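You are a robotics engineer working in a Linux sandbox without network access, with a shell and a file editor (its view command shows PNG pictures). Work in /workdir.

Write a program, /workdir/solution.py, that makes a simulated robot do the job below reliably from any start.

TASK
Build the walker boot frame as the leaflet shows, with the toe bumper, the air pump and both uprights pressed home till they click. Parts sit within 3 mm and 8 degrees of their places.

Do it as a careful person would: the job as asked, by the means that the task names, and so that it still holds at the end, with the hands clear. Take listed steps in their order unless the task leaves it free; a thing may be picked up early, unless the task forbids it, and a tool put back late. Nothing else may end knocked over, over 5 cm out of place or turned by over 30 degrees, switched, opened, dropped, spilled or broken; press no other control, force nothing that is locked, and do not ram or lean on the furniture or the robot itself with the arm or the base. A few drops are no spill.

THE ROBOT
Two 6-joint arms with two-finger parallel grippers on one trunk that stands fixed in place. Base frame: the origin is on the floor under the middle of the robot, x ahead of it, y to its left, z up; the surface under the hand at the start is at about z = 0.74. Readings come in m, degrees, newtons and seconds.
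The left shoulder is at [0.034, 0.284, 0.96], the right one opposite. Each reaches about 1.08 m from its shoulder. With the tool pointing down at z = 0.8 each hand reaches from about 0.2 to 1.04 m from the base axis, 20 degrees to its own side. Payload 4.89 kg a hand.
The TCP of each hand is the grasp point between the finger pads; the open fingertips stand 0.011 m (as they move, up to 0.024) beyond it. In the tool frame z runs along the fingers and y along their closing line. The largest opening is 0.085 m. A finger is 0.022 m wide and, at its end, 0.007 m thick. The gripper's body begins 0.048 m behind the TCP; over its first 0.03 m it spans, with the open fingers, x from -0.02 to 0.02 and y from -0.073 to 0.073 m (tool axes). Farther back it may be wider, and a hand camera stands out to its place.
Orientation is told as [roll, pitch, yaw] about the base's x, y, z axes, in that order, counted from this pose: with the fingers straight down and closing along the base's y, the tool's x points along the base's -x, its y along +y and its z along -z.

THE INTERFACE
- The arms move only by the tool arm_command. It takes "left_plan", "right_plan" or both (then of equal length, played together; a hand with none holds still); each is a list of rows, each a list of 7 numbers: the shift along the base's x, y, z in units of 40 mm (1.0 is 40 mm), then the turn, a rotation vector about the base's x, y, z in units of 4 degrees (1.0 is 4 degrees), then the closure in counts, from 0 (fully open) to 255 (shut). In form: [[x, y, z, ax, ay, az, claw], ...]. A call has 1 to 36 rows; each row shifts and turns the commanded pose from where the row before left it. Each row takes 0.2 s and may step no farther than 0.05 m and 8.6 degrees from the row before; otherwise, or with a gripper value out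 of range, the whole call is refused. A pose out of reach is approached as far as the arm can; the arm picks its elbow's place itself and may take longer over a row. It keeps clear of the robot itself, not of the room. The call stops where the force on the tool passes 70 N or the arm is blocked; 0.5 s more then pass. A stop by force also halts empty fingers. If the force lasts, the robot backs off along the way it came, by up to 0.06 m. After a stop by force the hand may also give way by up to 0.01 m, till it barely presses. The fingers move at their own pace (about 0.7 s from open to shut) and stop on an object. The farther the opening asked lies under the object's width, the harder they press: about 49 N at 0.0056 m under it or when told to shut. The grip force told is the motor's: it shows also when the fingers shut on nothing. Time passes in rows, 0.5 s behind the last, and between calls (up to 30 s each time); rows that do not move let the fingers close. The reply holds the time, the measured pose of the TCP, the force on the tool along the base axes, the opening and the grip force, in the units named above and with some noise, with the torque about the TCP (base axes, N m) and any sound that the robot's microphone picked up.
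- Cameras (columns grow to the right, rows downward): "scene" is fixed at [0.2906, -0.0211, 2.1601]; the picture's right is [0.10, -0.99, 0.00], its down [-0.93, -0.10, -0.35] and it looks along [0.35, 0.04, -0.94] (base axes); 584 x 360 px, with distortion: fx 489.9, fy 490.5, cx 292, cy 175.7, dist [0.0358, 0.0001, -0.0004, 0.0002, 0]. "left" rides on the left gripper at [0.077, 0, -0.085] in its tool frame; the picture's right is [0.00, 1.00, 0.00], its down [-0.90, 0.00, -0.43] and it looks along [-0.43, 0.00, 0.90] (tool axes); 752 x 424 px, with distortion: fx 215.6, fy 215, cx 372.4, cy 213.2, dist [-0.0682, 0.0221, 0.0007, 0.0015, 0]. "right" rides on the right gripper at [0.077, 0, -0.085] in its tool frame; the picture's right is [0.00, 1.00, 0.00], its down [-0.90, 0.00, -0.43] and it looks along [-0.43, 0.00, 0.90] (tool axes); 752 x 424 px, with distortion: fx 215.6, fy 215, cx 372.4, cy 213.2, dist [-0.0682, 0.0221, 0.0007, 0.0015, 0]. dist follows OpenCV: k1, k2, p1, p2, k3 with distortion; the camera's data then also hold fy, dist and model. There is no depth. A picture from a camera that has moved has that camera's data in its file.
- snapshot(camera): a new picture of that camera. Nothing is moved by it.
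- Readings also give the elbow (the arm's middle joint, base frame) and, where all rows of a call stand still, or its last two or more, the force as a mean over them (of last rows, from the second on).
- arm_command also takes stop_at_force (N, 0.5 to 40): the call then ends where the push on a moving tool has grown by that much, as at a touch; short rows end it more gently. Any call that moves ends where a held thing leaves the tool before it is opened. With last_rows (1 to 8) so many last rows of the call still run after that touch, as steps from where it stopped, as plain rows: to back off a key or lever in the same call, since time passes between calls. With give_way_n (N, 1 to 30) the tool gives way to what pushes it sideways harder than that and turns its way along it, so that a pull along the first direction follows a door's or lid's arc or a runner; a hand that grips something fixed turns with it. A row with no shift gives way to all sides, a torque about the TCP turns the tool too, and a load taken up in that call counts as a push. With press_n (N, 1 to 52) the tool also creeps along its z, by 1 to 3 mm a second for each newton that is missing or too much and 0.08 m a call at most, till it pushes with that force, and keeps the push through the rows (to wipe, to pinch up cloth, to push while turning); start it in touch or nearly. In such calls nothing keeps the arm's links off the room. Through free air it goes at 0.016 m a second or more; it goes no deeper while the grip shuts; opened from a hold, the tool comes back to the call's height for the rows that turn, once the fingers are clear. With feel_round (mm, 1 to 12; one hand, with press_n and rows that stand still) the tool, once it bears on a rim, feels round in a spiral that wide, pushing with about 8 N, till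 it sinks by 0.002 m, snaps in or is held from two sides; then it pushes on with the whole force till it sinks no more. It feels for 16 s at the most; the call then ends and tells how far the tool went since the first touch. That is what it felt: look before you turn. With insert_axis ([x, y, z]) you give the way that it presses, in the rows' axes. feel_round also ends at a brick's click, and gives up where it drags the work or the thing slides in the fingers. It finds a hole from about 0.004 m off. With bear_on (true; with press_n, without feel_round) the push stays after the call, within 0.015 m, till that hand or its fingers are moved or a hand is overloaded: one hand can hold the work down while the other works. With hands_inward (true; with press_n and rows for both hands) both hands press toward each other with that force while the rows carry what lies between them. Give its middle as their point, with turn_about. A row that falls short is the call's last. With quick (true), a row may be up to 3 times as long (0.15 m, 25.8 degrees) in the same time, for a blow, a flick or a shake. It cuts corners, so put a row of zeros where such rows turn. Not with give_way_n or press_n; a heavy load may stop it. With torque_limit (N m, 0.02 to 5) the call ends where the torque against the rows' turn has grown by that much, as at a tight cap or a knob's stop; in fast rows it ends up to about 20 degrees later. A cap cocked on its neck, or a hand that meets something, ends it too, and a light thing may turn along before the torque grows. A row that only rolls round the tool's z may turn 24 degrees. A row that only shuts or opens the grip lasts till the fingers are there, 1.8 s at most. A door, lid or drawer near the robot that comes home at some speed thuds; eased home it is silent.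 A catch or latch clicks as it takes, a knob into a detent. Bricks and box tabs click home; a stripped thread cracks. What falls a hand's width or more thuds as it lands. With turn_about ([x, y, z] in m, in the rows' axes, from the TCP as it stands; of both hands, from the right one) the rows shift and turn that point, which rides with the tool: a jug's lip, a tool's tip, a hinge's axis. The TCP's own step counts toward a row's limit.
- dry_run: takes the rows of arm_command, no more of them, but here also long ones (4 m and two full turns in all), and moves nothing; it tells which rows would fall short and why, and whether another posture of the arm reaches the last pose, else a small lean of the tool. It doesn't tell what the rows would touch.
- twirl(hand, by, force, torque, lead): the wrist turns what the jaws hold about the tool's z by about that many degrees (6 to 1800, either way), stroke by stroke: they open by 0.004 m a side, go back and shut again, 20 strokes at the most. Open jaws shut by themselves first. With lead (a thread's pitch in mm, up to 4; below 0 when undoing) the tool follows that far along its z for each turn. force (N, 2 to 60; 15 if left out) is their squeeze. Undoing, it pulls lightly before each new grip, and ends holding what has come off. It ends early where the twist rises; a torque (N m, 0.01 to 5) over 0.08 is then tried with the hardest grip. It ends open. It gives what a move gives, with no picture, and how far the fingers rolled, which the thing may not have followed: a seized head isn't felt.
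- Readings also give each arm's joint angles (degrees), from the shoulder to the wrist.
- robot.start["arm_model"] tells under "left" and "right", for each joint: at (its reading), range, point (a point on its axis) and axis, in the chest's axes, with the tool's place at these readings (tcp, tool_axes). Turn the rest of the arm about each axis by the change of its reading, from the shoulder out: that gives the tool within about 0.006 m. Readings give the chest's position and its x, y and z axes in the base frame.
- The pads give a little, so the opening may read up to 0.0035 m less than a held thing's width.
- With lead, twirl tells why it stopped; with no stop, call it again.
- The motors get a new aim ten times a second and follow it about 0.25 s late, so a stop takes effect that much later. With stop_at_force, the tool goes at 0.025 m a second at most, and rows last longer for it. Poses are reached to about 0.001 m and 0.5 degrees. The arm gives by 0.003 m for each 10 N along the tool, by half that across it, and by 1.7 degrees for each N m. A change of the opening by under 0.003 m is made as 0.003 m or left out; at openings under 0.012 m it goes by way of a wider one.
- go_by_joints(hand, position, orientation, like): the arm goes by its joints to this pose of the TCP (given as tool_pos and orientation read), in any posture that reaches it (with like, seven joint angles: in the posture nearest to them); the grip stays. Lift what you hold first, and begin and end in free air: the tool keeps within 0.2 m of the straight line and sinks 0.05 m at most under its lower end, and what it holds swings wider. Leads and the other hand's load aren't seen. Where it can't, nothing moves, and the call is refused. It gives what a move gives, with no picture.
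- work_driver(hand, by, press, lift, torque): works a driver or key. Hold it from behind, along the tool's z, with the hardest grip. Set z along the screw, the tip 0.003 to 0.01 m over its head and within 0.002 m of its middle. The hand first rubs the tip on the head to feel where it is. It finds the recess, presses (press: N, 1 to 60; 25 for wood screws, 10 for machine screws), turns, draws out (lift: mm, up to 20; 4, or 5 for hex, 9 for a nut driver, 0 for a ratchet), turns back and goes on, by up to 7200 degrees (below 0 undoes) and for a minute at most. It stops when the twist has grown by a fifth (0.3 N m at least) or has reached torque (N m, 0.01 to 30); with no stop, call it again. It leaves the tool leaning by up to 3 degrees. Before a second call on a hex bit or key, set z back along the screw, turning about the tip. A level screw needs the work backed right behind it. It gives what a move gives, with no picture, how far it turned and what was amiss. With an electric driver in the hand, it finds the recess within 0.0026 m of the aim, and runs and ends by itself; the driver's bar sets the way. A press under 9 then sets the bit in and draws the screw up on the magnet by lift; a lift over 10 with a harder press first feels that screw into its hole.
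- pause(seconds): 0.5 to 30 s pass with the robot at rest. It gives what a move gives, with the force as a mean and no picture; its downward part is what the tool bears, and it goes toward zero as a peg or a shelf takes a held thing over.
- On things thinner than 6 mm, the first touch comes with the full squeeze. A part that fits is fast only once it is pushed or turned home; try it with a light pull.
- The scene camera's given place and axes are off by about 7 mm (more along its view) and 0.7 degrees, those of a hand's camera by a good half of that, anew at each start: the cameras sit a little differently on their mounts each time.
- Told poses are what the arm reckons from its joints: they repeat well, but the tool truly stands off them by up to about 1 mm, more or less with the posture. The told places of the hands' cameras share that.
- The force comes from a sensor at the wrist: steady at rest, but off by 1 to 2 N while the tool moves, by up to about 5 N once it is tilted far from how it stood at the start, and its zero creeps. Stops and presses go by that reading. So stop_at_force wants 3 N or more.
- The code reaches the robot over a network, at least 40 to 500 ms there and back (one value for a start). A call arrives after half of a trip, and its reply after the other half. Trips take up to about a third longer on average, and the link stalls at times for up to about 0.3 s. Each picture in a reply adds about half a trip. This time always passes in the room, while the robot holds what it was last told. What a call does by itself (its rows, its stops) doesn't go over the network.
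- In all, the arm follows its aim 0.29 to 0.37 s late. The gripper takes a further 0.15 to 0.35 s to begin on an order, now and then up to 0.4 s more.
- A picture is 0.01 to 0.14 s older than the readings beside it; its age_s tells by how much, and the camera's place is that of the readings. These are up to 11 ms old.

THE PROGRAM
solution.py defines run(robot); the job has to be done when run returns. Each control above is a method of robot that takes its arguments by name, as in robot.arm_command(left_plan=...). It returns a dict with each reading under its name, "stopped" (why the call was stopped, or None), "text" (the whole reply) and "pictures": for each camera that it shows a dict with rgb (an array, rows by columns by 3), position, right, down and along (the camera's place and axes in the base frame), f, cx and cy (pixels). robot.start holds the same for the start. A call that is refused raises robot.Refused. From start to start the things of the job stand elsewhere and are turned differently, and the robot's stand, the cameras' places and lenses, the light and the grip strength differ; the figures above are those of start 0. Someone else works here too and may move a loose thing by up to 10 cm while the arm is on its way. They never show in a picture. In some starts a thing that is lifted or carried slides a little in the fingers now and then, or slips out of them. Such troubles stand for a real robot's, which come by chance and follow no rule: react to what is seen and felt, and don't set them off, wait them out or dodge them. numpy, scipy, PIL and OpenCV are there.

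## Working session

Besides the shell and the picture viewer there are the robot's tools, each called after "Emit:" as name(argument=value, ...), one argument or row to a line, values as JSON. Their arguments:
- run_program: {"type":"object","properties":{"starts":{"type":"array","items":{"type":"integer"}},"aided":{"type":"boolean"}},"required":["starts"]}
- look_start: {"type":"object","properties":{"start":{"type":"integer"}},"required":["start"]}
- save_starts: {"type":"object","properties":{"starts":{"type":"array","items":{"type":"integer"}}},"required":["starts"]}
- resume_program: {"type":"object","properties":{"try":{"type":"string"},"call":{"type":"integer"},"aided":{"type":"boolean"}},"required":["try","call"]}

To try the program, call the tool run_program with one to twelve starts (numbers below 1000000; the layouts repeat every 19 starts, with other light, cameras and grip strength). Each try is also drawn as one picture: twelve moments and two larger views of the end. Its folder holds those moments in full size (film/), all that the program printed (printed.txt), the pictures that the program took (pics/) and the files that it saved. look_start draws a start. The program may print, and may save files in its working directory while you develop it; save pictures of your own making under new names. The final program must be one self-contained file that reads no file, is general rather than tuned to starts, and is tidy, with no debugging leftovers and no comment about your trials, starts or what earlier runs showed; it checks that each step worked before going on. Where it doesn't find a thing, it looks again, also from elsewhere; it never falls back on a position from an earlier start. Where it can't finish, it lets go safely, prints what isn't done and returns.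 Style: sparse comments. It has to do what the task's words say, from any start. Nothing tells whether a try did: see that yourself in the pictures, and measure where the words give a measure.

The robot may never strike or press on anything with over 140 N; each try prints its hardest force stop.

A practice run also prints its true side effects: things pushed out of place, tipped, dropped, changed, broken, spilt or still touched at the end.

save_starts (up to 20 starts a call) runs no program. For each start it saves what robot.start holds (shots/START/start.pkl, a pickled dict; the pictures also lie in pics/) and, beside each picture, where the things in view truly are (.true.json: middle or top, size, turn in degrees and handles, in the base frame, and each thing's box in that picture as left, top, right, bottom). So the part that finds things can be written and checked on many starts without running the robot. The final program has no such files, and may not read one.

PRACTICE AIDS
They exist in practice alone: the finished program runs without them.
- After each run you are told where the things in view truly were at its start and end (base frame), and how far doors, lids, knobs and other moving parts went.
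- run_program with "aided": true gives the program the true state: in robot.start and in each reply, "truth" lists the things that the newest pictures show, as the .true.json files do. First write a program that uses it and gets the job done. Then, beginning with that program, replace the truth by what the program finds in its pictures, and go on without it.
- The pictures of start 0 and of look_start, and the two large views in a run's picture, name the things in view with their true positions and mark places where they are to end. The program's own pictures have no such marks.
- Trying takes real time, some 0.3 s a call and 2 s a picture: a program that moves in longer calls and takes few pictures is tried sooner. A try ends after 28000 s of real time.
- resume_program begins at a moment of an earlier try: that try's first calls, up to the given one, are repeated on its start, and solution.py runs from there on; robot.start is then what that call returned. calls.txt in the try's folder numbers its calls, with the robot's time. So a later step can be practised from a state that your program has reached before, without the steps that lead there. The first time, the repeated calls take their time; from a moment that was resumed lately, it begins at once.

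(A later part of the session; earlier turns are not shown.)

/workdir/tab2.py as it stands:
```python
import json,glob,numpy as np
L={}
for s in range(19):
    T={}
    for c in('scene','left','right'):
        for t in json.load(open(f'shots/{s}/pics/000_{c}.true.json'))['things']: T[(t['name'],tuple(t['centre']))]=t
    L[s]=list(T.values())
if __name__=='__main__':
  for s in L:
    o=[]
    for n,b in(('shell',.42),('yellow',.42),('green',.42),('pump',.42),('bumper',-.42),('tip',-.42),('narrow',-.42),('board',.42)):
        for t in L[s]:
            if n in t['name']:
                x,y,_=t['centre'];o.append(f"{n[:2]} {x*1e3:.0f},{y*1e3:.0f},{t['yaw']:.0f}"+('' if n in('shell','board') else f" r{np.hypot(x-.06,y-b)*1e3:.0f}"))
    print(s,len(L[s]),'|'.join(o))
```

View /workdir/v/a.png

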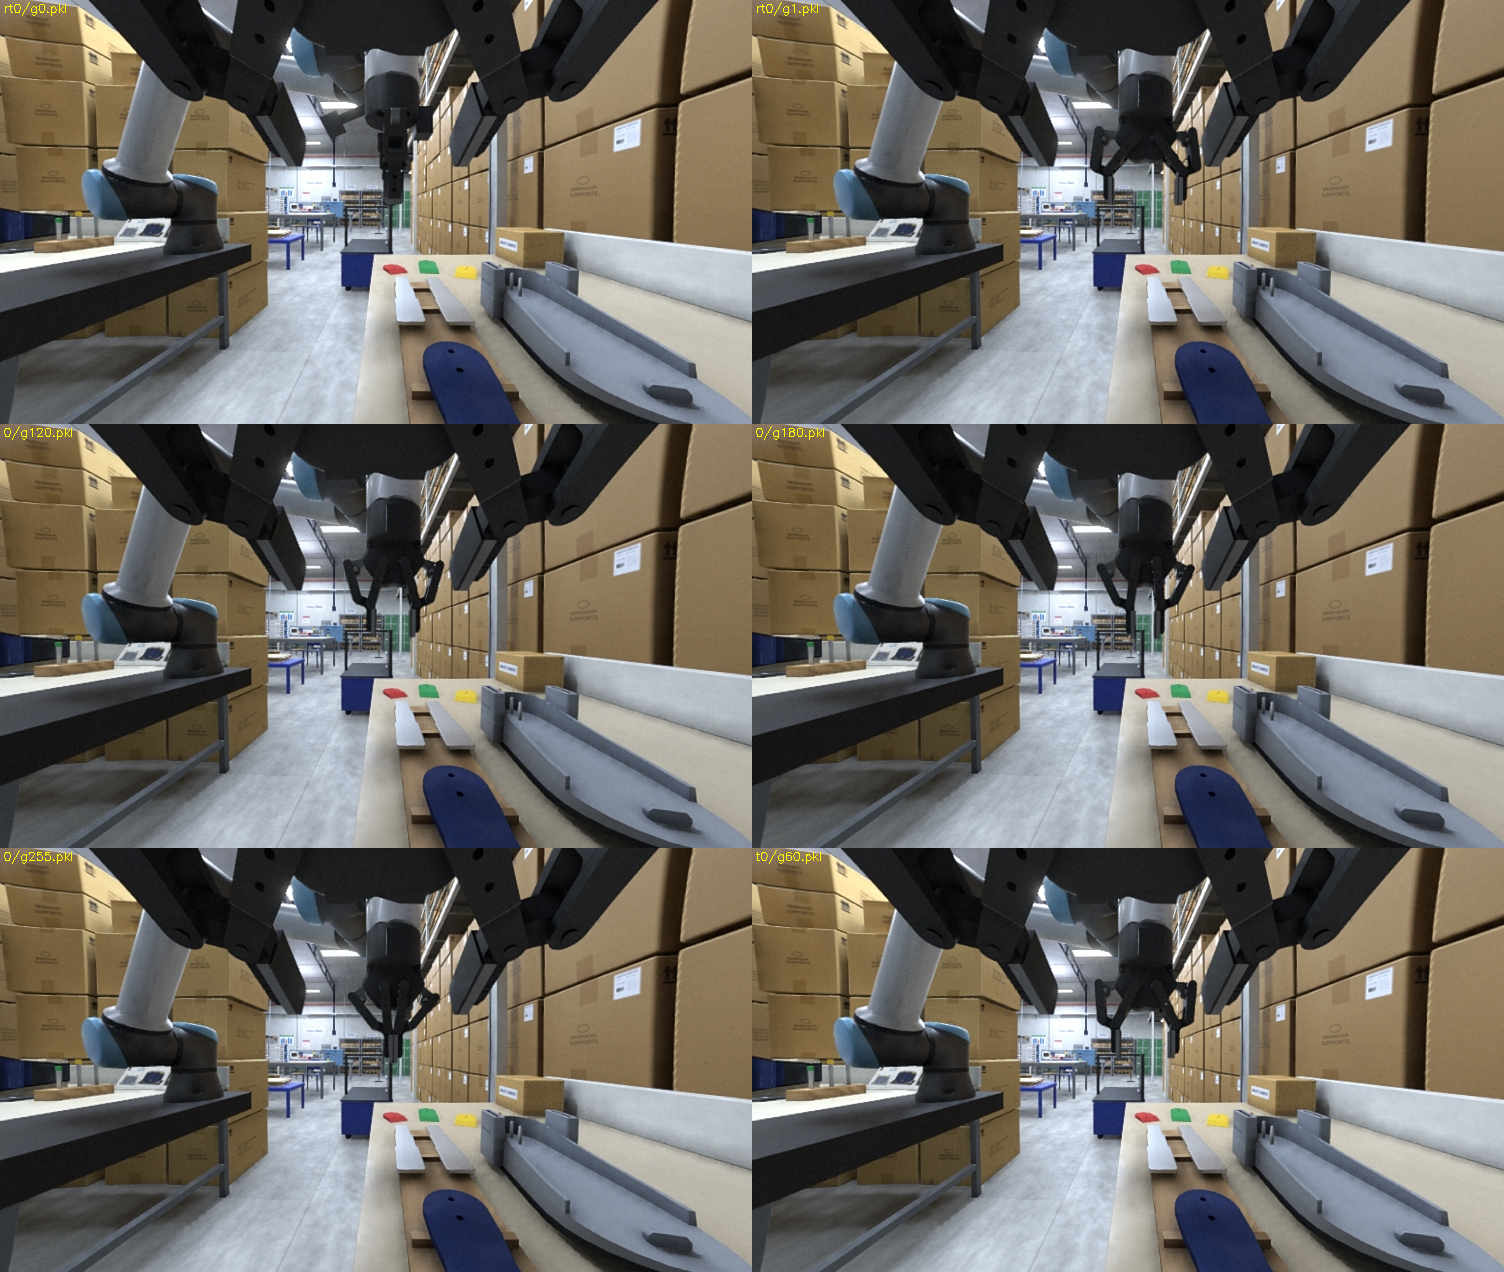

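```bash
cd /workdir && mkdir -p src && cat > src/a_geom.py <<'E'
"""Builds the walker boot frame in the leaflet's order. Lengths are in mm, angles in degrees."""
import itertools

import cv2
import numpy as np
from scipy.spatial.transform import Rotation

TABLE = 740.0
X, Y, Z = np.eye(3)
inv = np.linalg.inv
norm = np.linalg.norm


class Trouble(Exception):
    """A step did not work."""


# ---------------------------------------------------------------- geometry

def unit(v):
    return v / (norm(v, axis=-1, keepdims=True) + 1e-12)


def frame(axes=np.eye(3), origin=(0, 0, 0)):
    pose = np.eye(4)
    pose[:3, :3], pose[:3, 3] = axes, origin
    return pose


def shift(x=0.0, y=0.0, z=0.0):
    return frame(origin=(x, y, z))


def turn(axis, degrees=1.0):
    return frame(Rotation.from_rotvec(np.multiply(axis, degrees), degrees=True).as_matrix())


def carry(pose, points):
    return np.asarray(points) @ pose[:3, :3].T + pose[:3, 3]


def nudged(pose, by):
    """The pose shifted by by[:3] and turned by by[3:] in its own axes."""
    return pose @ shift(*by[:3]) @ turn(by[3:])


def stride(a, b):
    """Shift and rotation vector from pose a to pose b, in the base's axes."""
    spin = Rotation.from_matrix(b[:3, :3] @ a[:3, :3].T).as_rotvec(degrees=True)
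    return np.r_[b[:3, 3] - a[:3, 3], spin]


def stepped(pose, by):
    """The pose shifted by by[:3] and turned by by[3:] in the base's axes."""
    return frame(turn(by[3:])[:3, :3] @ pose[:3, :3], pose[:3, 3] + by[:3])


def apart(a, b):
    by = stride(a, b)
    return norm(by[:3]), norm(by[3:])


def heading(direction):
    return np.degrees(np.arctan2(direction[1], direction[0]))


def hand_pose(at, side, lean=0.0):
    """Fingers down, the camera toward the heading 'side', the wrist leaning toward the camera."""
    return shift(*at) @ turn(Z, side) @ turn(Y, lean) @ np.diag([1.0, -1.0, -1.0, 1.0])


def box(x, y, z):
    """A box as the matrix that maps the cube from -1 to 1 onto it."""
    ends = np.array([x, y, z], float)
    return frame(np.diag(abs(ends[:, 1] - ends[:, 0]) / 2), ends.mean(1))


def bar(a, b, half, beyond=0.0):
    along = unit(np.subtract(b, a))
    across = unit(np.cross(along, Z if abs(along[2]) < 0.9 else X))
    length = norm(np.subtract(b, a)) / 2 + beyond
    return frame(np.c_[along * length, across * half, np.cross(along, across) * half], np.add(a, b) / 2)


def gap(first, second, most=60.0):
    """A lower bound on the distance between two sets of boxes; below zero where they overlap."""
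    spans = [abs(boxes[:, :3, :3]).sum(2) for boxes in (first, second)]
    rough = abs(first[:, None, :3, 3] - second[None, :, :3, 3]) - spans[0][:, None] - spans[1][None]
    i, j = np.nonzero(rough.max(2) < most)
    if not len(i):
        return most
    a, b = first[i, :3, :3].swapaxes(1, 2), second[j, :3, :3].swapaxes(1, 2)
    axes = unit(np.concatenate([a, b, np.cross(a[:, :, None], b[:, None]).reshape(-1, 9, 3)], 1))
    sizes = abs(axes @ np.concatenate([a, b], 1).swapaxes(1, 2)).sum(2)
    offsets = abs(axes @ (first[i, :3, 3] - second[j, :3, 3])[..., None])[..., 0]
    return min(most, np.where(sizes > 1e-3, offsets - sizes, -np.inf).max(1).min())


def hidden(eye, points, boxes, slack=2.0):
    """Which points lie more than 'slack' behind the surface of a box, seen from the eye."""
    into = inv(boxes)
    start = (into[:, :3, :3] @ eye + into[:, :3, 3])[:, None]
    rays = (points - eye) @ into[:, :3, :3].swapaxes(1, 2) + 1e-12
    low, high = (-1 - start) / rays, (1 - start) / rays
    enter, leave = np.minimum(low, high).max(2), np.maximum(low, high).min(2)
    return ((enter < leave) & (leave > 0) & (enter < 1 - slack / norm(points - eye, axis=1))).any(0)


E
cat > src/b_shapes.py <<'E'
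# ---------------------------------------------------------------- the parts

def mirrored(half):
    """A closed outline from its half on the +y side, given from +x to -x."""
    half = np.array(half, float)
    return np.vstack([half, (half[half[:, 1] > 1e-6] * [1, -1, 1][:half.shape[1]])[::-1]])


def arc(x, radius, start=0, end=360, count=20):
    angles = np.radians(np.linspace(start, end, count, endpoint=end - start < 360))
    return np.c_[x + radius * np.cos(angles), radius * np.sin(angles)]


def oblong(a, b, cut=0.0, at=(0, 0)):
    half = [(a, b - cut), (a - cut, b), (cut - a, b), (-a, b - cut)] if cut else [(a, b), (-a, b)]
    return mirrored(half) + at


def ring(outline, z):
    return np.c_[outline, np.broadcast_to(z, len(outline))]


def prism(outline, bottom, top):
    return np.array([ring(outline, bottom), ring(outline, top)])


def samples(a, b, first, second, widths, spacing):
    """Points along an edge: place, direction, both faces' normals, both faces' widths."""
    count = max(1, round(norm(b - a) / spacing))
    places = a + (np.arange(count)[:, None] + 0.5) / count * (b - a)
    return np.c_[places, np.tile(np.r_[unit(b - a), first, second, widths], (count, 1))]


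def edges(rings, spacing=3.0, foot=True, sides=True):
    """The edges of a solid that is given as stacked outlines."""
    ahead = np.roll(rings, -1, 1)
    rise = np.diff(rings + ahead, axis=0) / 2
    flat = np.ones((1, rings.shape[1], 1))
    normals = np.concatenate([flat * -Z, unit(np.cross((ahead - rings)[:-1], rise)), flat * Z])
    widths = np.concatenate([flat[..., 0] * 50, norm(rise, axis=2), flat[..., 0] * 50])
    lengths = norm(ahead - rings, axis=2)
    found = []
    for j, i in np.ndindex(rings.shape[:2]):
        if j or foot:
            found.append(samples(rings[j, i], ahead[j, i], *normals[j:j + 2, i], widths[j:j + 2, i], spacing))
        if j and sides:
            found.append(samples(rings[j - 1, i], rings[j, i], *normals[j, [i - 1, i]],
                                 lengths[j, [i - 1, i]], spacing))
    return np.vstack(found)


def marks(outline, z, spacing=3.0, closed=True):
    """Edges that show whenever the top does, such as a hole's rim."""
    points = ring(outline, z)
    pairs = list(zip(points, np.roll(points, -1, 0)))
    return np.vstack([samples(a, b, Z, Z, (0, 0), spacing) for a, b in pairs[:None if closed else -1]])


class Shape:
    """A kind of part: its colour, its solids, the edges it shows and the boxes it fills."""

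    def __init__(self, colour, solids, extra=(), lines=None, boxes=None, repeat=360):
        self.colour, self.solids, self.repeat = colour, solids, repeat
        self.edges = np.vstack([*(map(edges, solids) if lines is None else lines), *extra])
        bounds = [box(*zip(solid.min((0, 1)), solid.max((0, 1)))) for solid in solids]
        self.boxes = np.array(bounds if boxes is None else boxes)
        self.points = np.vstack([solid.reshape(-1, 3) for solid in solids])
        self.middle = (self.points.min(0) + self.points.max(0)) / 2
        self.size = np.ptp(self.points, axis=0)


FLOOR, SOCKET_TOP, SOCKET_FOOT = 30.0, 95.0, 30.0
SOCKET_X, SOCKET_Y = -47.0, 61.0
PEG_X, PEG_TOP = -94.85, 68.0
NIPPLE_X, NIPPLE_TOP, BOSS_TOP = -146.85, 72.0, 60.0
TONGUE_X, TONGUE_TOP = 143.1, 42.0


def shell_shape():
    side = [(116, 57.3, 46), (100, 57.9, 47.5), (75, 57.2, 49.8), (45, 55.7, 53), (15, 54.3, 55.9),
            (-15, 52.9, 60.2), (-45, 51.7, 64.2), (-75, 50.1, 68.6)]
    radii = np.array([50.4, 50.9, 51.4, 51.7, 51.9, 52.0])[:, None]
    outer = np.vstack([side, ring(arc(0, 1, 105, 180, 6) * radii - [75, 0], 70.3)])
    inner = outer - np.vstack([np.tile(5.1 * Y, (8, 1)), ring(arc(0, 5.1, 105, 180, 6), 0)])
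    rim = np.vstack([mirrored(outer), mirrored(inner)[::-1]])
    wall = prism(rim[:, :2], FLOOR, rim[:, 2])
    toe = [(163.3, 0), (161.5, 20), (156, 34.5), (147, 45.5), (135, 52.5), (122, 56)]
    sole = prism(mirrored(np.vstack([toe, outer[:, :2]])), 8, FLOOR)
    sockets = [prism(oblong(29, 9.4, 2.5, (SOCKET_X, y)), 0, SOCKET_TOP) for y in (-SOCKET_Y, SOCKET_Y)]
    boss = prism(arc(-143.9, 19.8), 20, BOSS_TOP)
    pins = [prism(arc(x, 3), 34, 62) for x in (PEG_X, PEG_X + 30)] + [prism(arc(NIPPLE_X, 3.9), 61, 68)]
    lines = [edges(wall, 4, False, False), marks(arc(-143.9, 19.8, 50, 310, 20), BOSS_TOP, closed=False),
             marks(np.vstack([np.array(toe[:0:-1]) * [1, -1], toe]), FLOOR, 4, False)]
    lines += [pin[abs(pin[:, 5]) > 0.9] for pin in map(edges, pins)]
    boxes = [box((-124, 150), (-50, 50), (0, FLOOR - 1)), box((-163, -127), (-18, 18), (20, BOSS_TOP - 1)),
             box((-127, -123), (-20, 20), (FLOOR, 69))]
    for s in (-1, 1):
        lines += [marks(oblong(22.6, 3.65, 0, (SOCKET_X, s * SOCKET_Y)), SOCKET_TOP),
                  marks(oblong(29, 9.4, 2.5, (SOCKET_X, s * SOCKET_Y)), SOCKET_TOP)]
        boxes += [box((-75.5, -18.5), (s * 52, s * 70), (0, SOCKET_TOP - 0.5)),
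                  box((-18, 50), (s * 49, s * 54), (FLOOR, 52)), box((50, 116), (s * 52, s * 57), (FLOOR, 46)),
                  box((-108, -76), (s * 42, s * 47), (FLOOR, 68)), box((-121, -108), (s * 20, s * 38), (FLOOR, 68))]
    return Shape("grey", [sole, wall, boss, *sockets], lines=lines, boxes=boxes)


def peg_holes(z):
    return [marks(arc(x, 3.5, count=12), z) for x in (0, 30)]


def insole_shape():
    half = [(221.5, 0), (220.2, 17), (211.9, 34), (194, 43.4), (170, 46), (146, 41.9), (104, 29.3), (80, 28.6),
            (50, 33.7), *arc(16.1, 35.7, 90, 180, 8)]
    spans = [((-17, 60), 33), ((60, 125), 29), ((125, 219), 43)]
    return Shape("navy", [prism(mirrored(half), 0, 8)], peg_holes(8),
                 boxes=[box(x, (-y, y), (0, 8)) for x, y in spans])


def wedge_shape(colour, end):
    half = [(end, 29, 1.5), (end - 26, 29, 9), *ring(arc(11.3, 29, 90, 180, 8), 9)]
    top = mirrored(half)
    return Shape(colour, [prism(top[:, :2], 0, top[:, 2])], peg_holes(9))


def upright_shape():
    half = [(215, 13), (212, 16), (150, 16), (150, 19), (85, 19), (85, 22), (3, 22), (0, 19)]
    spans = [((0, 85), 22), ((85, 150), 19), ((150, 215), 16)]
    return Shape("grey", [prism(mirrored(half), -3, 3)], boxes=[box(x, (-y, y), (-3, 3)) for x, y in spans])


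def guide_shape(colour, length, slot):
    return Shape(colour, [prism(oblong(length / 2, 8, 1.8), 0, 28)], [marks(oblong(slot / 2, 3.6), 28)], repeat=180)


def tip_shape():
    rings = [ring(oblong(22 - inset, 8 - inset, 2), z) for inset, z in ((0, 0), (0, 21), (1.5, 24))]
    return Shape("white", [np.array(rings)], repeat=180)


def bumper_shape():
    outline = mirrored([(16, 0), (14.3, 19.5), (8.8, 33.5), (-0.4, 44), (-15.5, 46.9)])
    rings = [ring(outline, 0), ring(outline, 34), ring(outline * [0.92, 0.96], 36)]
    return Shape("black", [np.array(rings)],
                 boxes=[box((-15.5, 15), (-25, 25), (0, 36)), box((-15.5, 5), (-46, 46), (0, 36))])


def pump_shape():
    profile = [(15.5, 0), (15.5, 11), (16.5, 17), (15.6, 22.4), (13, 27.2), (9, 30.8), (4, 33)]
    return Shape("teal", [np.array([ring(arc(0, r), z) for r, z in profile])], repeat=1)


def board_shape():
    return Shape("brown", [prism(oblong(265, 56), 0, 8)], repeat=180)


E
cat > src/d_arm.py <<'E'
# ---------------------------------------------------------------- the arms

FULL_OPEN = 85.1
JOINTS = [0, 1, 3, 4, 5, 6]


def fingertip(opening):
    """How far the fingertips stand beyond the TCP."""
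    return np.sqrt(57.5 ** 2 - (opening / 2 - 5.7) ** 2) - 33.0


def finger_boxes(opening):
    tip, inside = fingertip(opening), opening / 2
    boxes = [box((-20, 20), (-30, 30), (-92, -48)), box((-38, 38), (-38, 38), (-165, -92))]
    for s in (-1, 1):
        boxes += [box((-11, 11), (s * inside, s * (inside + 7)), (tip - 7, tip)),
                  box((-13.5, 13.5), (s * inside, s * (inside + 13.5)), (tip - 41, tip - 7)),
                  box((-20, 20), (s * inside, s * (inside + 31)), (tip - 57, tip - 41)),
                  box((-20, 20), (0, s * max(inside + 31, 62)), (-95, tip - 57))]
    return np.array(boxes)


CAMERA_BOXES = np.array([MOUNT @ box((-30, 30), (-8, 42), (-35, 2)), box((-55, -35), (-25, 25), (-127, -80))])


def gripper_boxes(opening):
    return np.concatenate([finger_boxes(opening), CAMERA_BOXES])


class Arm:
    """One arm with its gripper and camera. Poses are kept in the frame that its camera reports."""

    def __init__(self, rig, name):
        self.rig, self.name = rig, name
        start = rig.reply
        model = start["arm_model"][name]
        chest = frame(np.transpose(start["chest axes"]), np.multiply(start["chest position"], 1000))
        self.rest = np.array(model["at"])[JOINTS]
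        self.limits = np.array(model["range"])[JOINTS] + [4, -4]
        self.limits[2, 0] = 14
        self.pivots = carry(chest, np.array(model["point"])[JOINTS] * 1000)
        self.axes = unit(np.array(model["axis"])[JOINTS] @ chest[:3, :3].T)
        axes = Rotation.from_matrix(np.transpose(model["tool_axes"])).as_matrix()
        self.rest_tool = chest @ frame(axes, np.multiply(model["tcp"], 1000))
        self.lens = Lens()
        self.bias = np.zeros(6)
        self.claw = 0
        self.held = None
        self.see(start["pictures"][name])

    def reading(self, key):
        return np.array(self.rig.reply[f"{self.name}_{key}"])

    @property
    def told(self):
        axes = Rotation.from_euler("xyz", self.reading("orientation"), degrees=True).as_matrix()
        return frame(axes * [-1, 1, -1], self.reading("tool_pos") * 1000)

    @property
    def tool(self):
        return stepped(self.told, self.bias)

    @property
    def joints(self):
        return self.reading("joint angles")[JOINTS]

    @property
    def opening(self):
        return float(self.reading("grip_width")) * 1000

    def see(self, picture):
        view = View(picture, self.lens, finger_boxes(self.opening))
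        self.bias = stride(self.told, view.tool)
        return view

    def look(self):
        self.rig.reply = self.rig.robot.snapshot(camera=self.name)
        return self.see(self.rig.reply["pictures"][self.name])

    def forward(self, joints):
        """The tool's pose, and each joint's pivot and axis."""
        spins = Rotation.from_rotvec(self.axes * (joints - self.rest)[:, None], degrees=True).as_matrix()
        pose, pivots, axes = np.eye(4), [], []
        for spin, pivot, axis in zip(spins, self.pivots, self.axes):
            pivots.append(carry(pose, pivot))
            axes.append(pose[:3, :3] @ axis)
            pose = pose @ frame(spin, pivot - spin @ pivot)
        return pose @ self.rest_tool, np.array(pivots), np.array(axes)

    def solve(self, goal):
        """The joint angles for a pose of the tool, or None where it is out of reach."""
        joints = self.rest.copy()
        across = self.rest_tool[:3, :3].T @ goal[:3, 0]
        joints[5] += heading(across) * np.sign(self.axes[5] @ self.rest_tool[:3, 2])
        for _ in range(25):
            tool, pivots, axes = self.forward(joints)
            miss = stride(tool, goal) * [1, 1, 1, 5, 5, 5]
            if norm(miss) < 0.2:
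                joints[5] = (joints[5] + 180) % 360 - 180
                return joints if abs(joints[5]) < self.limits[5, 1] else None
            slopes = np.r_[np.radians(np.cross(axes, tool[:3, 3] - pivots)).T, 5 * axes.T]
            change = np.linalg.solve(slopes.T @ slopes + 0.01 * np.eye(6), slopes.T @ miss)
            joints += change / max(1, abs(change).max() / 25)
            joints[:5] = np.clip(joints[:5], *self.limits[:5].T)
        return None

    def body(self, joints, opening=None):
        """Boxes round the forearm, the wrist, the gripper and what it holds."""
        tool, pivots, _ = self.forward(joints)
        links = [bar(pivots[2], pivots[3], 48, 45), bar(pivots[3], pivots[4], 42, 55),
                 bar(pivots[4], pivots[5], 42, 55), bar(pivots[5], carry(tool, -160 * Z), 40, 10)]
        boxes = [links, tool @ gripper_boxes(self.opening if opening is None else opening)]
        if self.held:
            boxes.append(tool @ self.held.grip @ self.held.shape.boxes)
        return np.concatenate(boxes)

    def send(self, strides, **options):
        """Plays rows given in mm and degrees. Returns why they were stopped, or None."""
        rows = [[*(row / [40, 40, 40, 4, 4, 4]).tolist(), self.claw] for row in np.array(strides, float)]
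        for first in range(0, len(rows), 36):
            plan = {f"{self.name}_plan": rows[first:first + 36]}
            self.rig.reply = self.rig.robot.arm_command(**plan, **options)
            if self.rig.reply["stopped"]:
                return self.rig.reply["stopped"]
        return None

    def step(self, by, pace=40.0, **options):
        by = np.r_[by, np.zeros(6 - len(by))]
        count = int(np.ceil(max(norm(by[:3]) / pace, norm(by[3:]) / 8, 1)))
        return self.send([by / count] * count, **options)

    def move(self, goal, pace=40.0, **options):
        return self.step(stride(self.tool, goal), pace, **options)

    def jaws(self, opening):
        self.claw = int(np.clip(round(255 * (1 - opening / FULL_OPEN)), 0, 255))
        self.send(np.zeros((3, 6)))

    def raised(self, pose, height):
        """Joint angles above a pose, drawn in toward the shoulder as far as the reach needs it."""
        inward = unit((self.pivots[0] - pose[:3, 3]) * [1, 1, 0])
        for back in range(0, int(height) + 1, 15):
            joints = self.solve(shift(*(back * inward + height * Z)) @ pose)
            if joints is not None:
                return joints
        return None

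    def course(self, stations):
        """Joint angles in small steps from station to station."""
        course = [stations[0]]
        for a, b in zip(stations, stations[1:]):
            poses = [self.forward(joints)[0] for joints in np.linspace(a, b, 7)]
            longest = max(max(np.divide(apart(p, q), (40, 7.5))) for p, q in zip(poses, poses[1:]))
            course += list(np.linspace(a, b, int(np.ceil(6.01 * longest)) + 1)[1:])
        return course

    def route(self, goal, obstacles):
        """The lowest course to the goal that keeps clear of the obstacles."""
        start, end = self.joints, self.solve(goal)
        if end is None:
            raise Trouble(f"the {self.name} arm cannot reach its goal")
        ends = [(self.forward(joints)[0][:3, 3], gap(self.body(joints), obstacles)) for joints in (start, end)]

        def clear(joints):
            place = self.forward(joints)[0][:3, 3]
            wanted = min(18, *(room - 1 + 0.15 * norm(place - near) for near, room in ends))
            return gap(self.body(joints), obstacles, 20) >= wanted

        low, high = sorted((self.tool[2, 3], goal[2, 3]))
        for level in (low, high, high + 30, high + 60, high + 110, high + 170, high + 240):
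            above = [self.raised(pose, level - pose[2, 3]) for pose in (self.tool, goal) if level > pose[2, 3] + 5]
            if all(joints is not None for joints in above):
                course = self.course([start, *above, end])
                halves = [(a + b) / 2 for a, b in zip(course, course[1:])]
                if all(map(clear, course[1:-1] + halves)):
                    return course
        raise Trouble(f"the {self.name} arm finds no free way")

    def travel(self, goal, obstacles):
        poses = [self.forward(joints)[0] for joints in self.route(goal, obstacles)]
        first, last = stride(poses[0], self.tool), stride(poses[-1], goal)
        poses = [stepped(pose, miss) for pose, miss in zip(poses, np.linspace(first, last, len(poses)))]
        stopped = self.send([stride(a, b) for a, b in zip(poses, poses[1:])])
        if not stopped and apart(self.tool, goal)[0] > 3:
            stopped = self.move(goal)
        if stopped:
            raise Trouble(f"the {self.name} arm was stopped: {stopped}")


E
```

```text
(no output)
```

```bash
cd /workdir && cat > src/c_vision.py <<'E'
# ---------------------------------------------------------------- seeing

MOUNT = shift(77, 0, -84.5) @ turn(Y, -25.5) @ turn(Z, 90)


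def viewpoint(target, distance, side, lean):
    """The tool's pose from which its camera sees the target clear of the fingers."""
    pose = hand_pose((0, 0, 0), side, lean)
    sight = carry(pose @ MOUNT, distance * unit(np.array([0, -0.2, 1])))
    return shift(*(target - sight)) @ pose


class Lens:
    """A camera's departures from its data (mount, focal length, centre, distortion) and its colour cast."""
    SPREAD = np.array([5, 5, 5, 0.5, 0.5, 0.5, 0.005, 1.5, 1.5, 0.004])

    def __init__(self):
        self.errors = np.zeros(10)
        self.tints = []


class View:
    """A hand camera's picture with the geometry that goes with it."""

    def __init__(self, picture, lens, fingers):
        self.picture, self.lens = picture, lens
        self.rgb = picture["rgb"].astype(np.float32)
        axes = Rotation.from_matrix(np.transpose([picture[key] for key in ("right", "down", "along")]))
        self.told = frame(axes.as_matrix(), np.multiply(picture["position"], 1000))
        self.tool = self.told @ inv(MOUNT)
        self.fingers = self.tool @ fingers

    @property
    def eye(self):
        return carry(self.told, self.lens.errors[:3])

    def project(self, points, errors=None):
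        errors = self.lens.errors if errors is None else errors
        local = carry(inv(nudged(self.told, errors[:6])), points)
        x, y = (local[..., i] / np.maximum(local[..., 2], 1e-3) for i in (0, 1))
        k1, k2, p1, p2, _ = self.picture["dist"]
        r = x * x + y * y
        gain = 1 + r * (k1 + errors[9] + r * k2)
        flat = np.stack([x * gain + 2 * p1 * x * y + p2 * (r + 2 * x * x),
                         y * gain + 2 * p2 * x * y + p1 * (r + 2 * y * y)], -1)
        focal = np.array([self.picture["f"], self.picture["fy"]]) * (1 + errors[6])
        return np.clip(flat * focal + [self.picture["cx"], self.picture["cy"]] + errors[7:9], -1e4, 1e4)

    def inside(self, pixels, margin):
        return ((pixels > margin) & (pixels < np.subtract(self.rgb.shape[1::-1], 1 + margin))).all(-1)


E
cat > build.sh <<'E'
#!/bin/bash
# usage: build.sh [tail.py]
cd /workdir; cat src/[a-z]_*.py > lib.py; cat lib.py $@ > solution.py; python -m py_compile solution.py
E
chmod +x build.sh
cat > dv_survey.py <<'E'
import pickle
class Rig:
    def __init__(s,robot): s.robot=robot; s.reply=robot.start
def run(robot):
    rig=Rig(robot); A={h:Arm(rig,h) for h in('left','right')}
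    truth={}
    def note(r):
        for t in r.get('truth') or []:
            k=(t['name'],round(t['centre'][0]*50),round(t['centre'][1]*50)); truth[k]=t
    note(robot.start)
    room=np.array([box((620,1300),(-700,700),(600,775)),box((780,1030),(-130,270),(600,840)),box((1060,1300),(-700,700),(600,1000))])
    log=[]
    def obst(h):
        o=A['left' if h=='right' else 'right']; return np.concatenate([room,o.body(o.joints)])
    def go(h,tag,t,d,opts):
        for side,lean in opts:
            g=viewpoint(np.array(t,float),d,side,lean)
            q=A[h].solve(g)
            if q is None or gap(A[h].body(q),obst(h))<8: continue
            try: A[h].travel(g,obst(h))
            except Trouble as e: print(tag,e); continue
            v=A[h].look(); note(rig.reply); print(h,tag,side,lean,np.round(stride(A[h].tool,g),2),rig.reply['t'])
            log.append(dict(h=h,tag=tag,pic=v.picture,opening=A[h].opening)); return
        print('no view',h,tag,opts)
    park={'left':hand_pose((560,480,1000),180),'right':hand_pose((560,-480,1000),180)}
    for h in A: A[h].travel(park[h],obst(h))
    L=[(180,l) for l in(0,10,20,30,40)]
    for h,ts in(('left',[(790,410),(960,300),(900,70),(730,150)]),('right',[(770,-310),(940,-260),(760,-80)])):
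        for t in ts: go(h,'survey',(*t,740),300,L)
        ins=[t for t in truth.values() if 'insole' in t['name']][0]; c=np.array(ins['centre'])*1000
        opts=[(180,-25),(180,20),(100,0),(60,-25),(0,-30),(-80,0),(-120,20)]
        for o in opts: go(h,'cal',c,190,[o,(o[0]+20,o[1]),(o[0],o[1]-15)])
        for t in list(truth.values()):
            c=np.array(t['centre'])*1000
            if (c[1]>0)==(h=='left') and 'board' not in t['name'] and 'insole' not in t['name']:
                go(h,'near '+t['name'],c,200 if 'shell' in t['name'] else 170,[(s,l) for l in(0,15,30,45) for s in(100,180)])
        A[h].travel(park[h],obst(h))
    pickle.dump(dict(log=log,truth=list(truth.values())),open('survey.pkl','wb'))
E
./build.sh dv_survey.py
```

```text
(no output)
```

Emit:
run_program(
  starts=[2],
  aided=true,
)

```text
start 2: the program crashed; ended at 8 s after 4 calls; force stops 0; side effects: none; picture: runs/006_start2/film.png
truly, at the start (base frame, m): boot shell middle [0.888, 0.07, 0.787], turned -85.0 degrees; foam insole middle [0.719, -0.108, 0.762], turned -91.0 degrees; green heel wedge middle [0.804, 0.437, 0.744], turned -89.0 degrees; yellow heel wedge middle [1.026, 0.404, 0.744], turned -54.0 degrees; red heel wedge middle [0.681, 0.468, 0.744], turned -101.0 degrees; wide strap guide middle [0.712, -0.363, 0.754], turned -82.0 degrees; narrow strap guide middle [0.828, -0.346, 0.754], turned -85.0 degrees; upright tip middle [0.985, -0.232, 0.752], turned -55.0 degrees; wide strap guide middle [0.773, -0.295, 0.754], turned -95.0 degrees; narrow strap guide middle [0.898, -0.355, 0.754], turned -96.0 degrees; upright tip middle [0.988, -0.314, 0.752], turned -103.0 degrees; toe bumper middle [0.887, -0.138, 0.758], turned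 -84.0 degrees; air pump middle [0.958, 0.3, 0.757], turned -100.0 degrees; boot upright middle [0.685, 0.173, 0.761], turned -1.0 degrees; boot upright middle [0.761, 0.172, 0.761], turned -1.0 degrees; boot parts board middle [0.721, 0.025, 0.749], turned -91.0 degrees
truly, at the end (base frame, m): boot shell middle [0.888, 0.07, 0.787], turned -85.0 degrees; foam insole middle [0.719, -0.108, 0.762], turned -91.0 degrees; green heel wedge middle [0.804, 0.437, 0.744], turned -89.0 degrees; yellow heel wedge middle [1.026, 0.404, 0.744], turned -54.0 degrees; red heel wedge middle [0.681, 0.468, 0.744], turned -101.0 degrees; wide strap guide middle [0.712, -0.363, 0.754], turned -82.0 degrees; narrow strap guide middle [0.828, -0.346, 0.754], turned -85.0 degrees; upright tip middle [0.985, -0.232, 0.752], turned -55.0 degrees; wide strap guide middle [0.773, -0.295, 0.754], turned -95.0 degrees; narrow strap guide middle [0.898, -0.355, 0.754], turned -96.0 degrees; upright tip middle [0.988, -0.314, 0.752], turned -103.0 degrees; toe bumper middle [0.887, -0.138, 0.758], turned -84.0 degrees; air pump middle [0.958, 0.3, 0.757], turned -100.0 degrees; boot upright middle [0.685, 0.173, 0.761], turned -1.0 degrees; boot upright middle [0.761, 0.172, 0.761], turned -1.0 degrees; boot parts board middle [0.721, 0.025, 0.749], turned -91.0 degrees
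Traceback (most recent call last):
  File "solution.py", line 532, in run
    for t in ts: go(h,'survey',(*t,740),300,L)
                 ~~^^^^^^^^^^^^^^^^^^^^^^^^^^^
  File "solution.py", line 525, in go
    v=A[h].look(); note(rig.reply); print(h,tag,side,lean,np.round(stride(A[h].tool,g),2),rig.reply['t'])
  File "solution.py", line 392, in look
    return self.see(self.rig.reply["pictures"][self.name])
           ~~~~~~~~^^^^^^^^^^^^^^^^^^^^^^^^^^^^^^^^^^^^^^^
  File "solution.py", line 386, in see
    view = View(picture, self.lens, finger_boxes(self.opening))
                                                 ^^^^^^^^^^^^
  File "solution.py", line 383, in opening
    return float(self.reading("grip_width")) * 1000
                 ~~~~~~~~~~~~^^^^^^^^^^^^^^
  File "solution.py", line 366, in reading
    return np.array(self.rig.reply[f"{self.name}_{key}"])
                    ~~~~~~~~~~~~~~^^^^^^^^^^^^^^^^^^^^^^
KeyError: 'left_grip_width'
```

```bash
cd /workdir && python - <<'E'
s=open('src/d_arm.py').read()
s=s.replace('''        self.rig.reply = self.rig.robot.snapshot(camera=self.name)
        return self.see(self.rig.reply["pictures"][self.name])''','''        return self.see(self.rig.robot.snapshot(camera=self.name)["pictures"][self.name])''')
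open('src/d_arm.py','w').write(s)
E
./build.sh dv_survey.py
```

```text
(no output)
```

Emit:
run_program(
  starts=[2],
  aided=true,
)

```text
start 2: the program ran to its end; ended at 130 s after 72 calls; force stops 0; side effects: none; picture: runs/007_start2/film.png
truly, at the start (base frame, m): boot shell middle [0.888, 0.07, 0.787], turned -85.0 degrees; foam insole middle [0.719, -0.108, 0.762], turned -91.0 degrees; green heel wedge middle [0.804, 0.437, 0.744], turned -89.0 degrees; yellow heel wedge middle [1.026, 0.404, 0.744], turned -54.0 degrees; red heel wedge middle [0.681, 0.468, 0.744], turned -101.0 degrees; wide strap guide middle [0.712, -0.363, 0.754], turned -82.0 degrees; narrow strap guide middle [0.828, -0.346, 0.754], turned -85.0 degrees; upright tip middle [0.985, -0.232, 0.752], turned -55.0 degrees; wide strap guide middle [0.773, -0.295, 0.754], turned -95.0 degrees; narrow strap guide middle [0.898, -0.355, 0.754], turned -96.0 degrees; upright tip middle [0.988, -0.314, 0.752], turned -103.0 degrees; toe bumper middle [0.887, -0.138, 0.758], turned -84.0 degrees; air pump middle [0.958, 0.3, 0.757], turned -100.0 degrees; boot upright middle [0.685, 0.173, 0.761], turned -1.0 degrees; boot upright middle [0.761, 0.172, 0.761], turned -1.0 degrees; boot parts board middle [0.721, 0.025, 0.749], turned -91.0 degrees
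truly, at the end (base frame, m): boot shell middle [0.888, 0.07, 0.787], turned -85.0 degrees; foam insole middle [0.719, -0.108, 0.762], turned -91.0 degrees; green heel wedge middle [0.804, 0.437, 0.744], turned -89.0 degrees; yellow heel wedge middle [1.026, 0.404, 0.744], turned -54.0 degrees; red heel wedge middle [0.681, 0.468, 0.744], turned -101.0 degrees; wide strap guide middle [0.712, -0.363, 0.754], turned -82.0 degrees; narrow strap guide middle [0.828, -0.346, 0.754], turned -85.0 degrees; upright tip middle [0.985, -0.232, 0.752], turned -55.0 degrees; wide strap guide middle [0.773, -0.295, 0.754], turned -95.0 degrees; narrow strap guide middle [0.898, -0.355, 0.754], turned -96.0 degrees; upright tip middle [0.988, -0.314, 0.752], turned -103.0 degrees; toe bumper middle [0.887, -0.138, 0.758], turned -84.0 degrees; air pump middle [0.958, 0.3, 0.757], turned -100.0 degrees; boot upright middle [0.685, 0.173, 0.761], turned -1.0 degrees; boot upright middle [0.761, 0.172, 0.761], turned -1.0 degrees
.02] 7.7
left survey 180 10 [-0.29  0.55  0.3   0.08 -0.03 -0.09] 9.8
left survey 180 10 [ 0.59 -0.19 -1.14  0.07  0.06 -0.1 ] 12.1
left survey 180 0 [-0.55 -0.51  1.13 -0.08 -0.06  0.31] 14.3
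no view left cal [(180, -25), (200, -25), (180, -40)]
left cal 180 20 [-0.71  0.74 -0.21  0.25  0.15 -0.05] 18.0
left cal 100 0 [ 0.17  0.23  0.35 -0.25 -0.08  0.1 ] 21.5
left cal 60 -25 [ 0.19 -0.05  0.15  0.11 -0.05  0.01] 24.3
left cal 0 -30 [-0.08 -0.31 -0.14  0.05  0.11  0.01] 27.2
left cal -80 0 [-0.59  0.18  0.23 -0.16 -0.26  0.05] 37.2
left cal -120 20 [ 0.39  0.25 -0.27  0.22  0.08 -0.1 ] 39.9
left near boot shell 100 15 [-0.26  0.13 -0.05  0.32  0.06  0.08] 45.2
left near green heel wedge 100 0 [ 0.67  0.22  0.42 -0.22 -0.06  0.02] 48.5
left near yellow heel wedge 180 30 [-0.76 -0.85 -0.5  -0.09  0.1  -0.05] 52.0
left near red heel wedge 100 0 [-0.17  0.46  0.45  0.02 -0.29 -0.05] 55.5
left near air pump 100 30 [ 0.23  0.33 -0.37 -0.11 -0.08 -0.29] 58.8
left near boot upright 100 0 [ 0.11 -0.32 -0.05 -0.13  0.17  0.15] 62.5
left near boot upright 180 30 [ 0.31 -0.44 -0.29  0.27  0.15  0.15] 66.5
no view left near boot liners carton [(100, 0), (180, 0), (100, 15), (180, 15), (100, 30), (180, 30), (100, 45), (180, 45)]
right survey 180 0 [-0.8   0.45 -0.92 -0.04 -0.03  0.01] 73.1
right survey 180 10 [ 0.64  0.03  0.28  0.18 -0.14  0.07] 75.0
right survey 180 0 [ 0.02  0.05  1.52 -0.07  0.09  0.04] 78.4
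no view right cal [(180, -25), (200, -25), (180, -40)]
right cal 180 20 [-0.34  0.44 -0.39 -0.13 -0.03 -0.02] 80.3
right cal 100 0 [-0.34  0.05  0.03  0.14 -0.03 -0.08] 83.9
right cal 60 -25 [-0.09  0.03  0.05  0.03 -0.21 -0.15] 87.0
right cal 0 -30 [ 0.64 -0.75 -0.08  0.3   0.25 -0.15] 97.4
right cal -80 0 [ 0.01  0.32  0.01 -0.04  0.27  0.21] 101.1
right cal -120 20 [-0.36 -0.29  0.16 -0.06  0.02  0.03] 104.0
right near wide strap guide 100 0 [-0.29  0.35 -0.22 -0.24  0.19  0.25] 108.9
right near narrow strap guide 100 0 [ 0.62 -0.27  0.49  0.34 -0.09 -0.43] 110.8
right near upright tip 180 15 [-0.83 -0.16 -0.61 -0.03 -0.17  0.28] 114.1
right near wide strap guide 100 0 [ 0.39  0.16  0.24 -0.06  0.22  0.04] 117.6
right near narrow strap guide 100 0 [ 0.29  0.73  0.09 -0.08  0.11 -0.01] 119.5
right near upright tip 180 15 [-0.67 -1.33 -0.57  0.13  0.05 -0.16] 122.8
right near toe bumper 100 0 [ 0.39  0.24  0.   -0.08  0.06  0.09] 126.1
no view right near walker boot leaflet [(100, 0), (180, 0), (100, 15), (180, 15), (100, 30), (180, 30), (100, 45), (180, 45)]
```

```bash
cd /workdir && sed -i 's/; print(h,tag,side,lean.*$//; s/        print(.no view.*$/        pass/' dv_survey.py && ./build.sh dv_survey.py
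```

```text
(no output)
```

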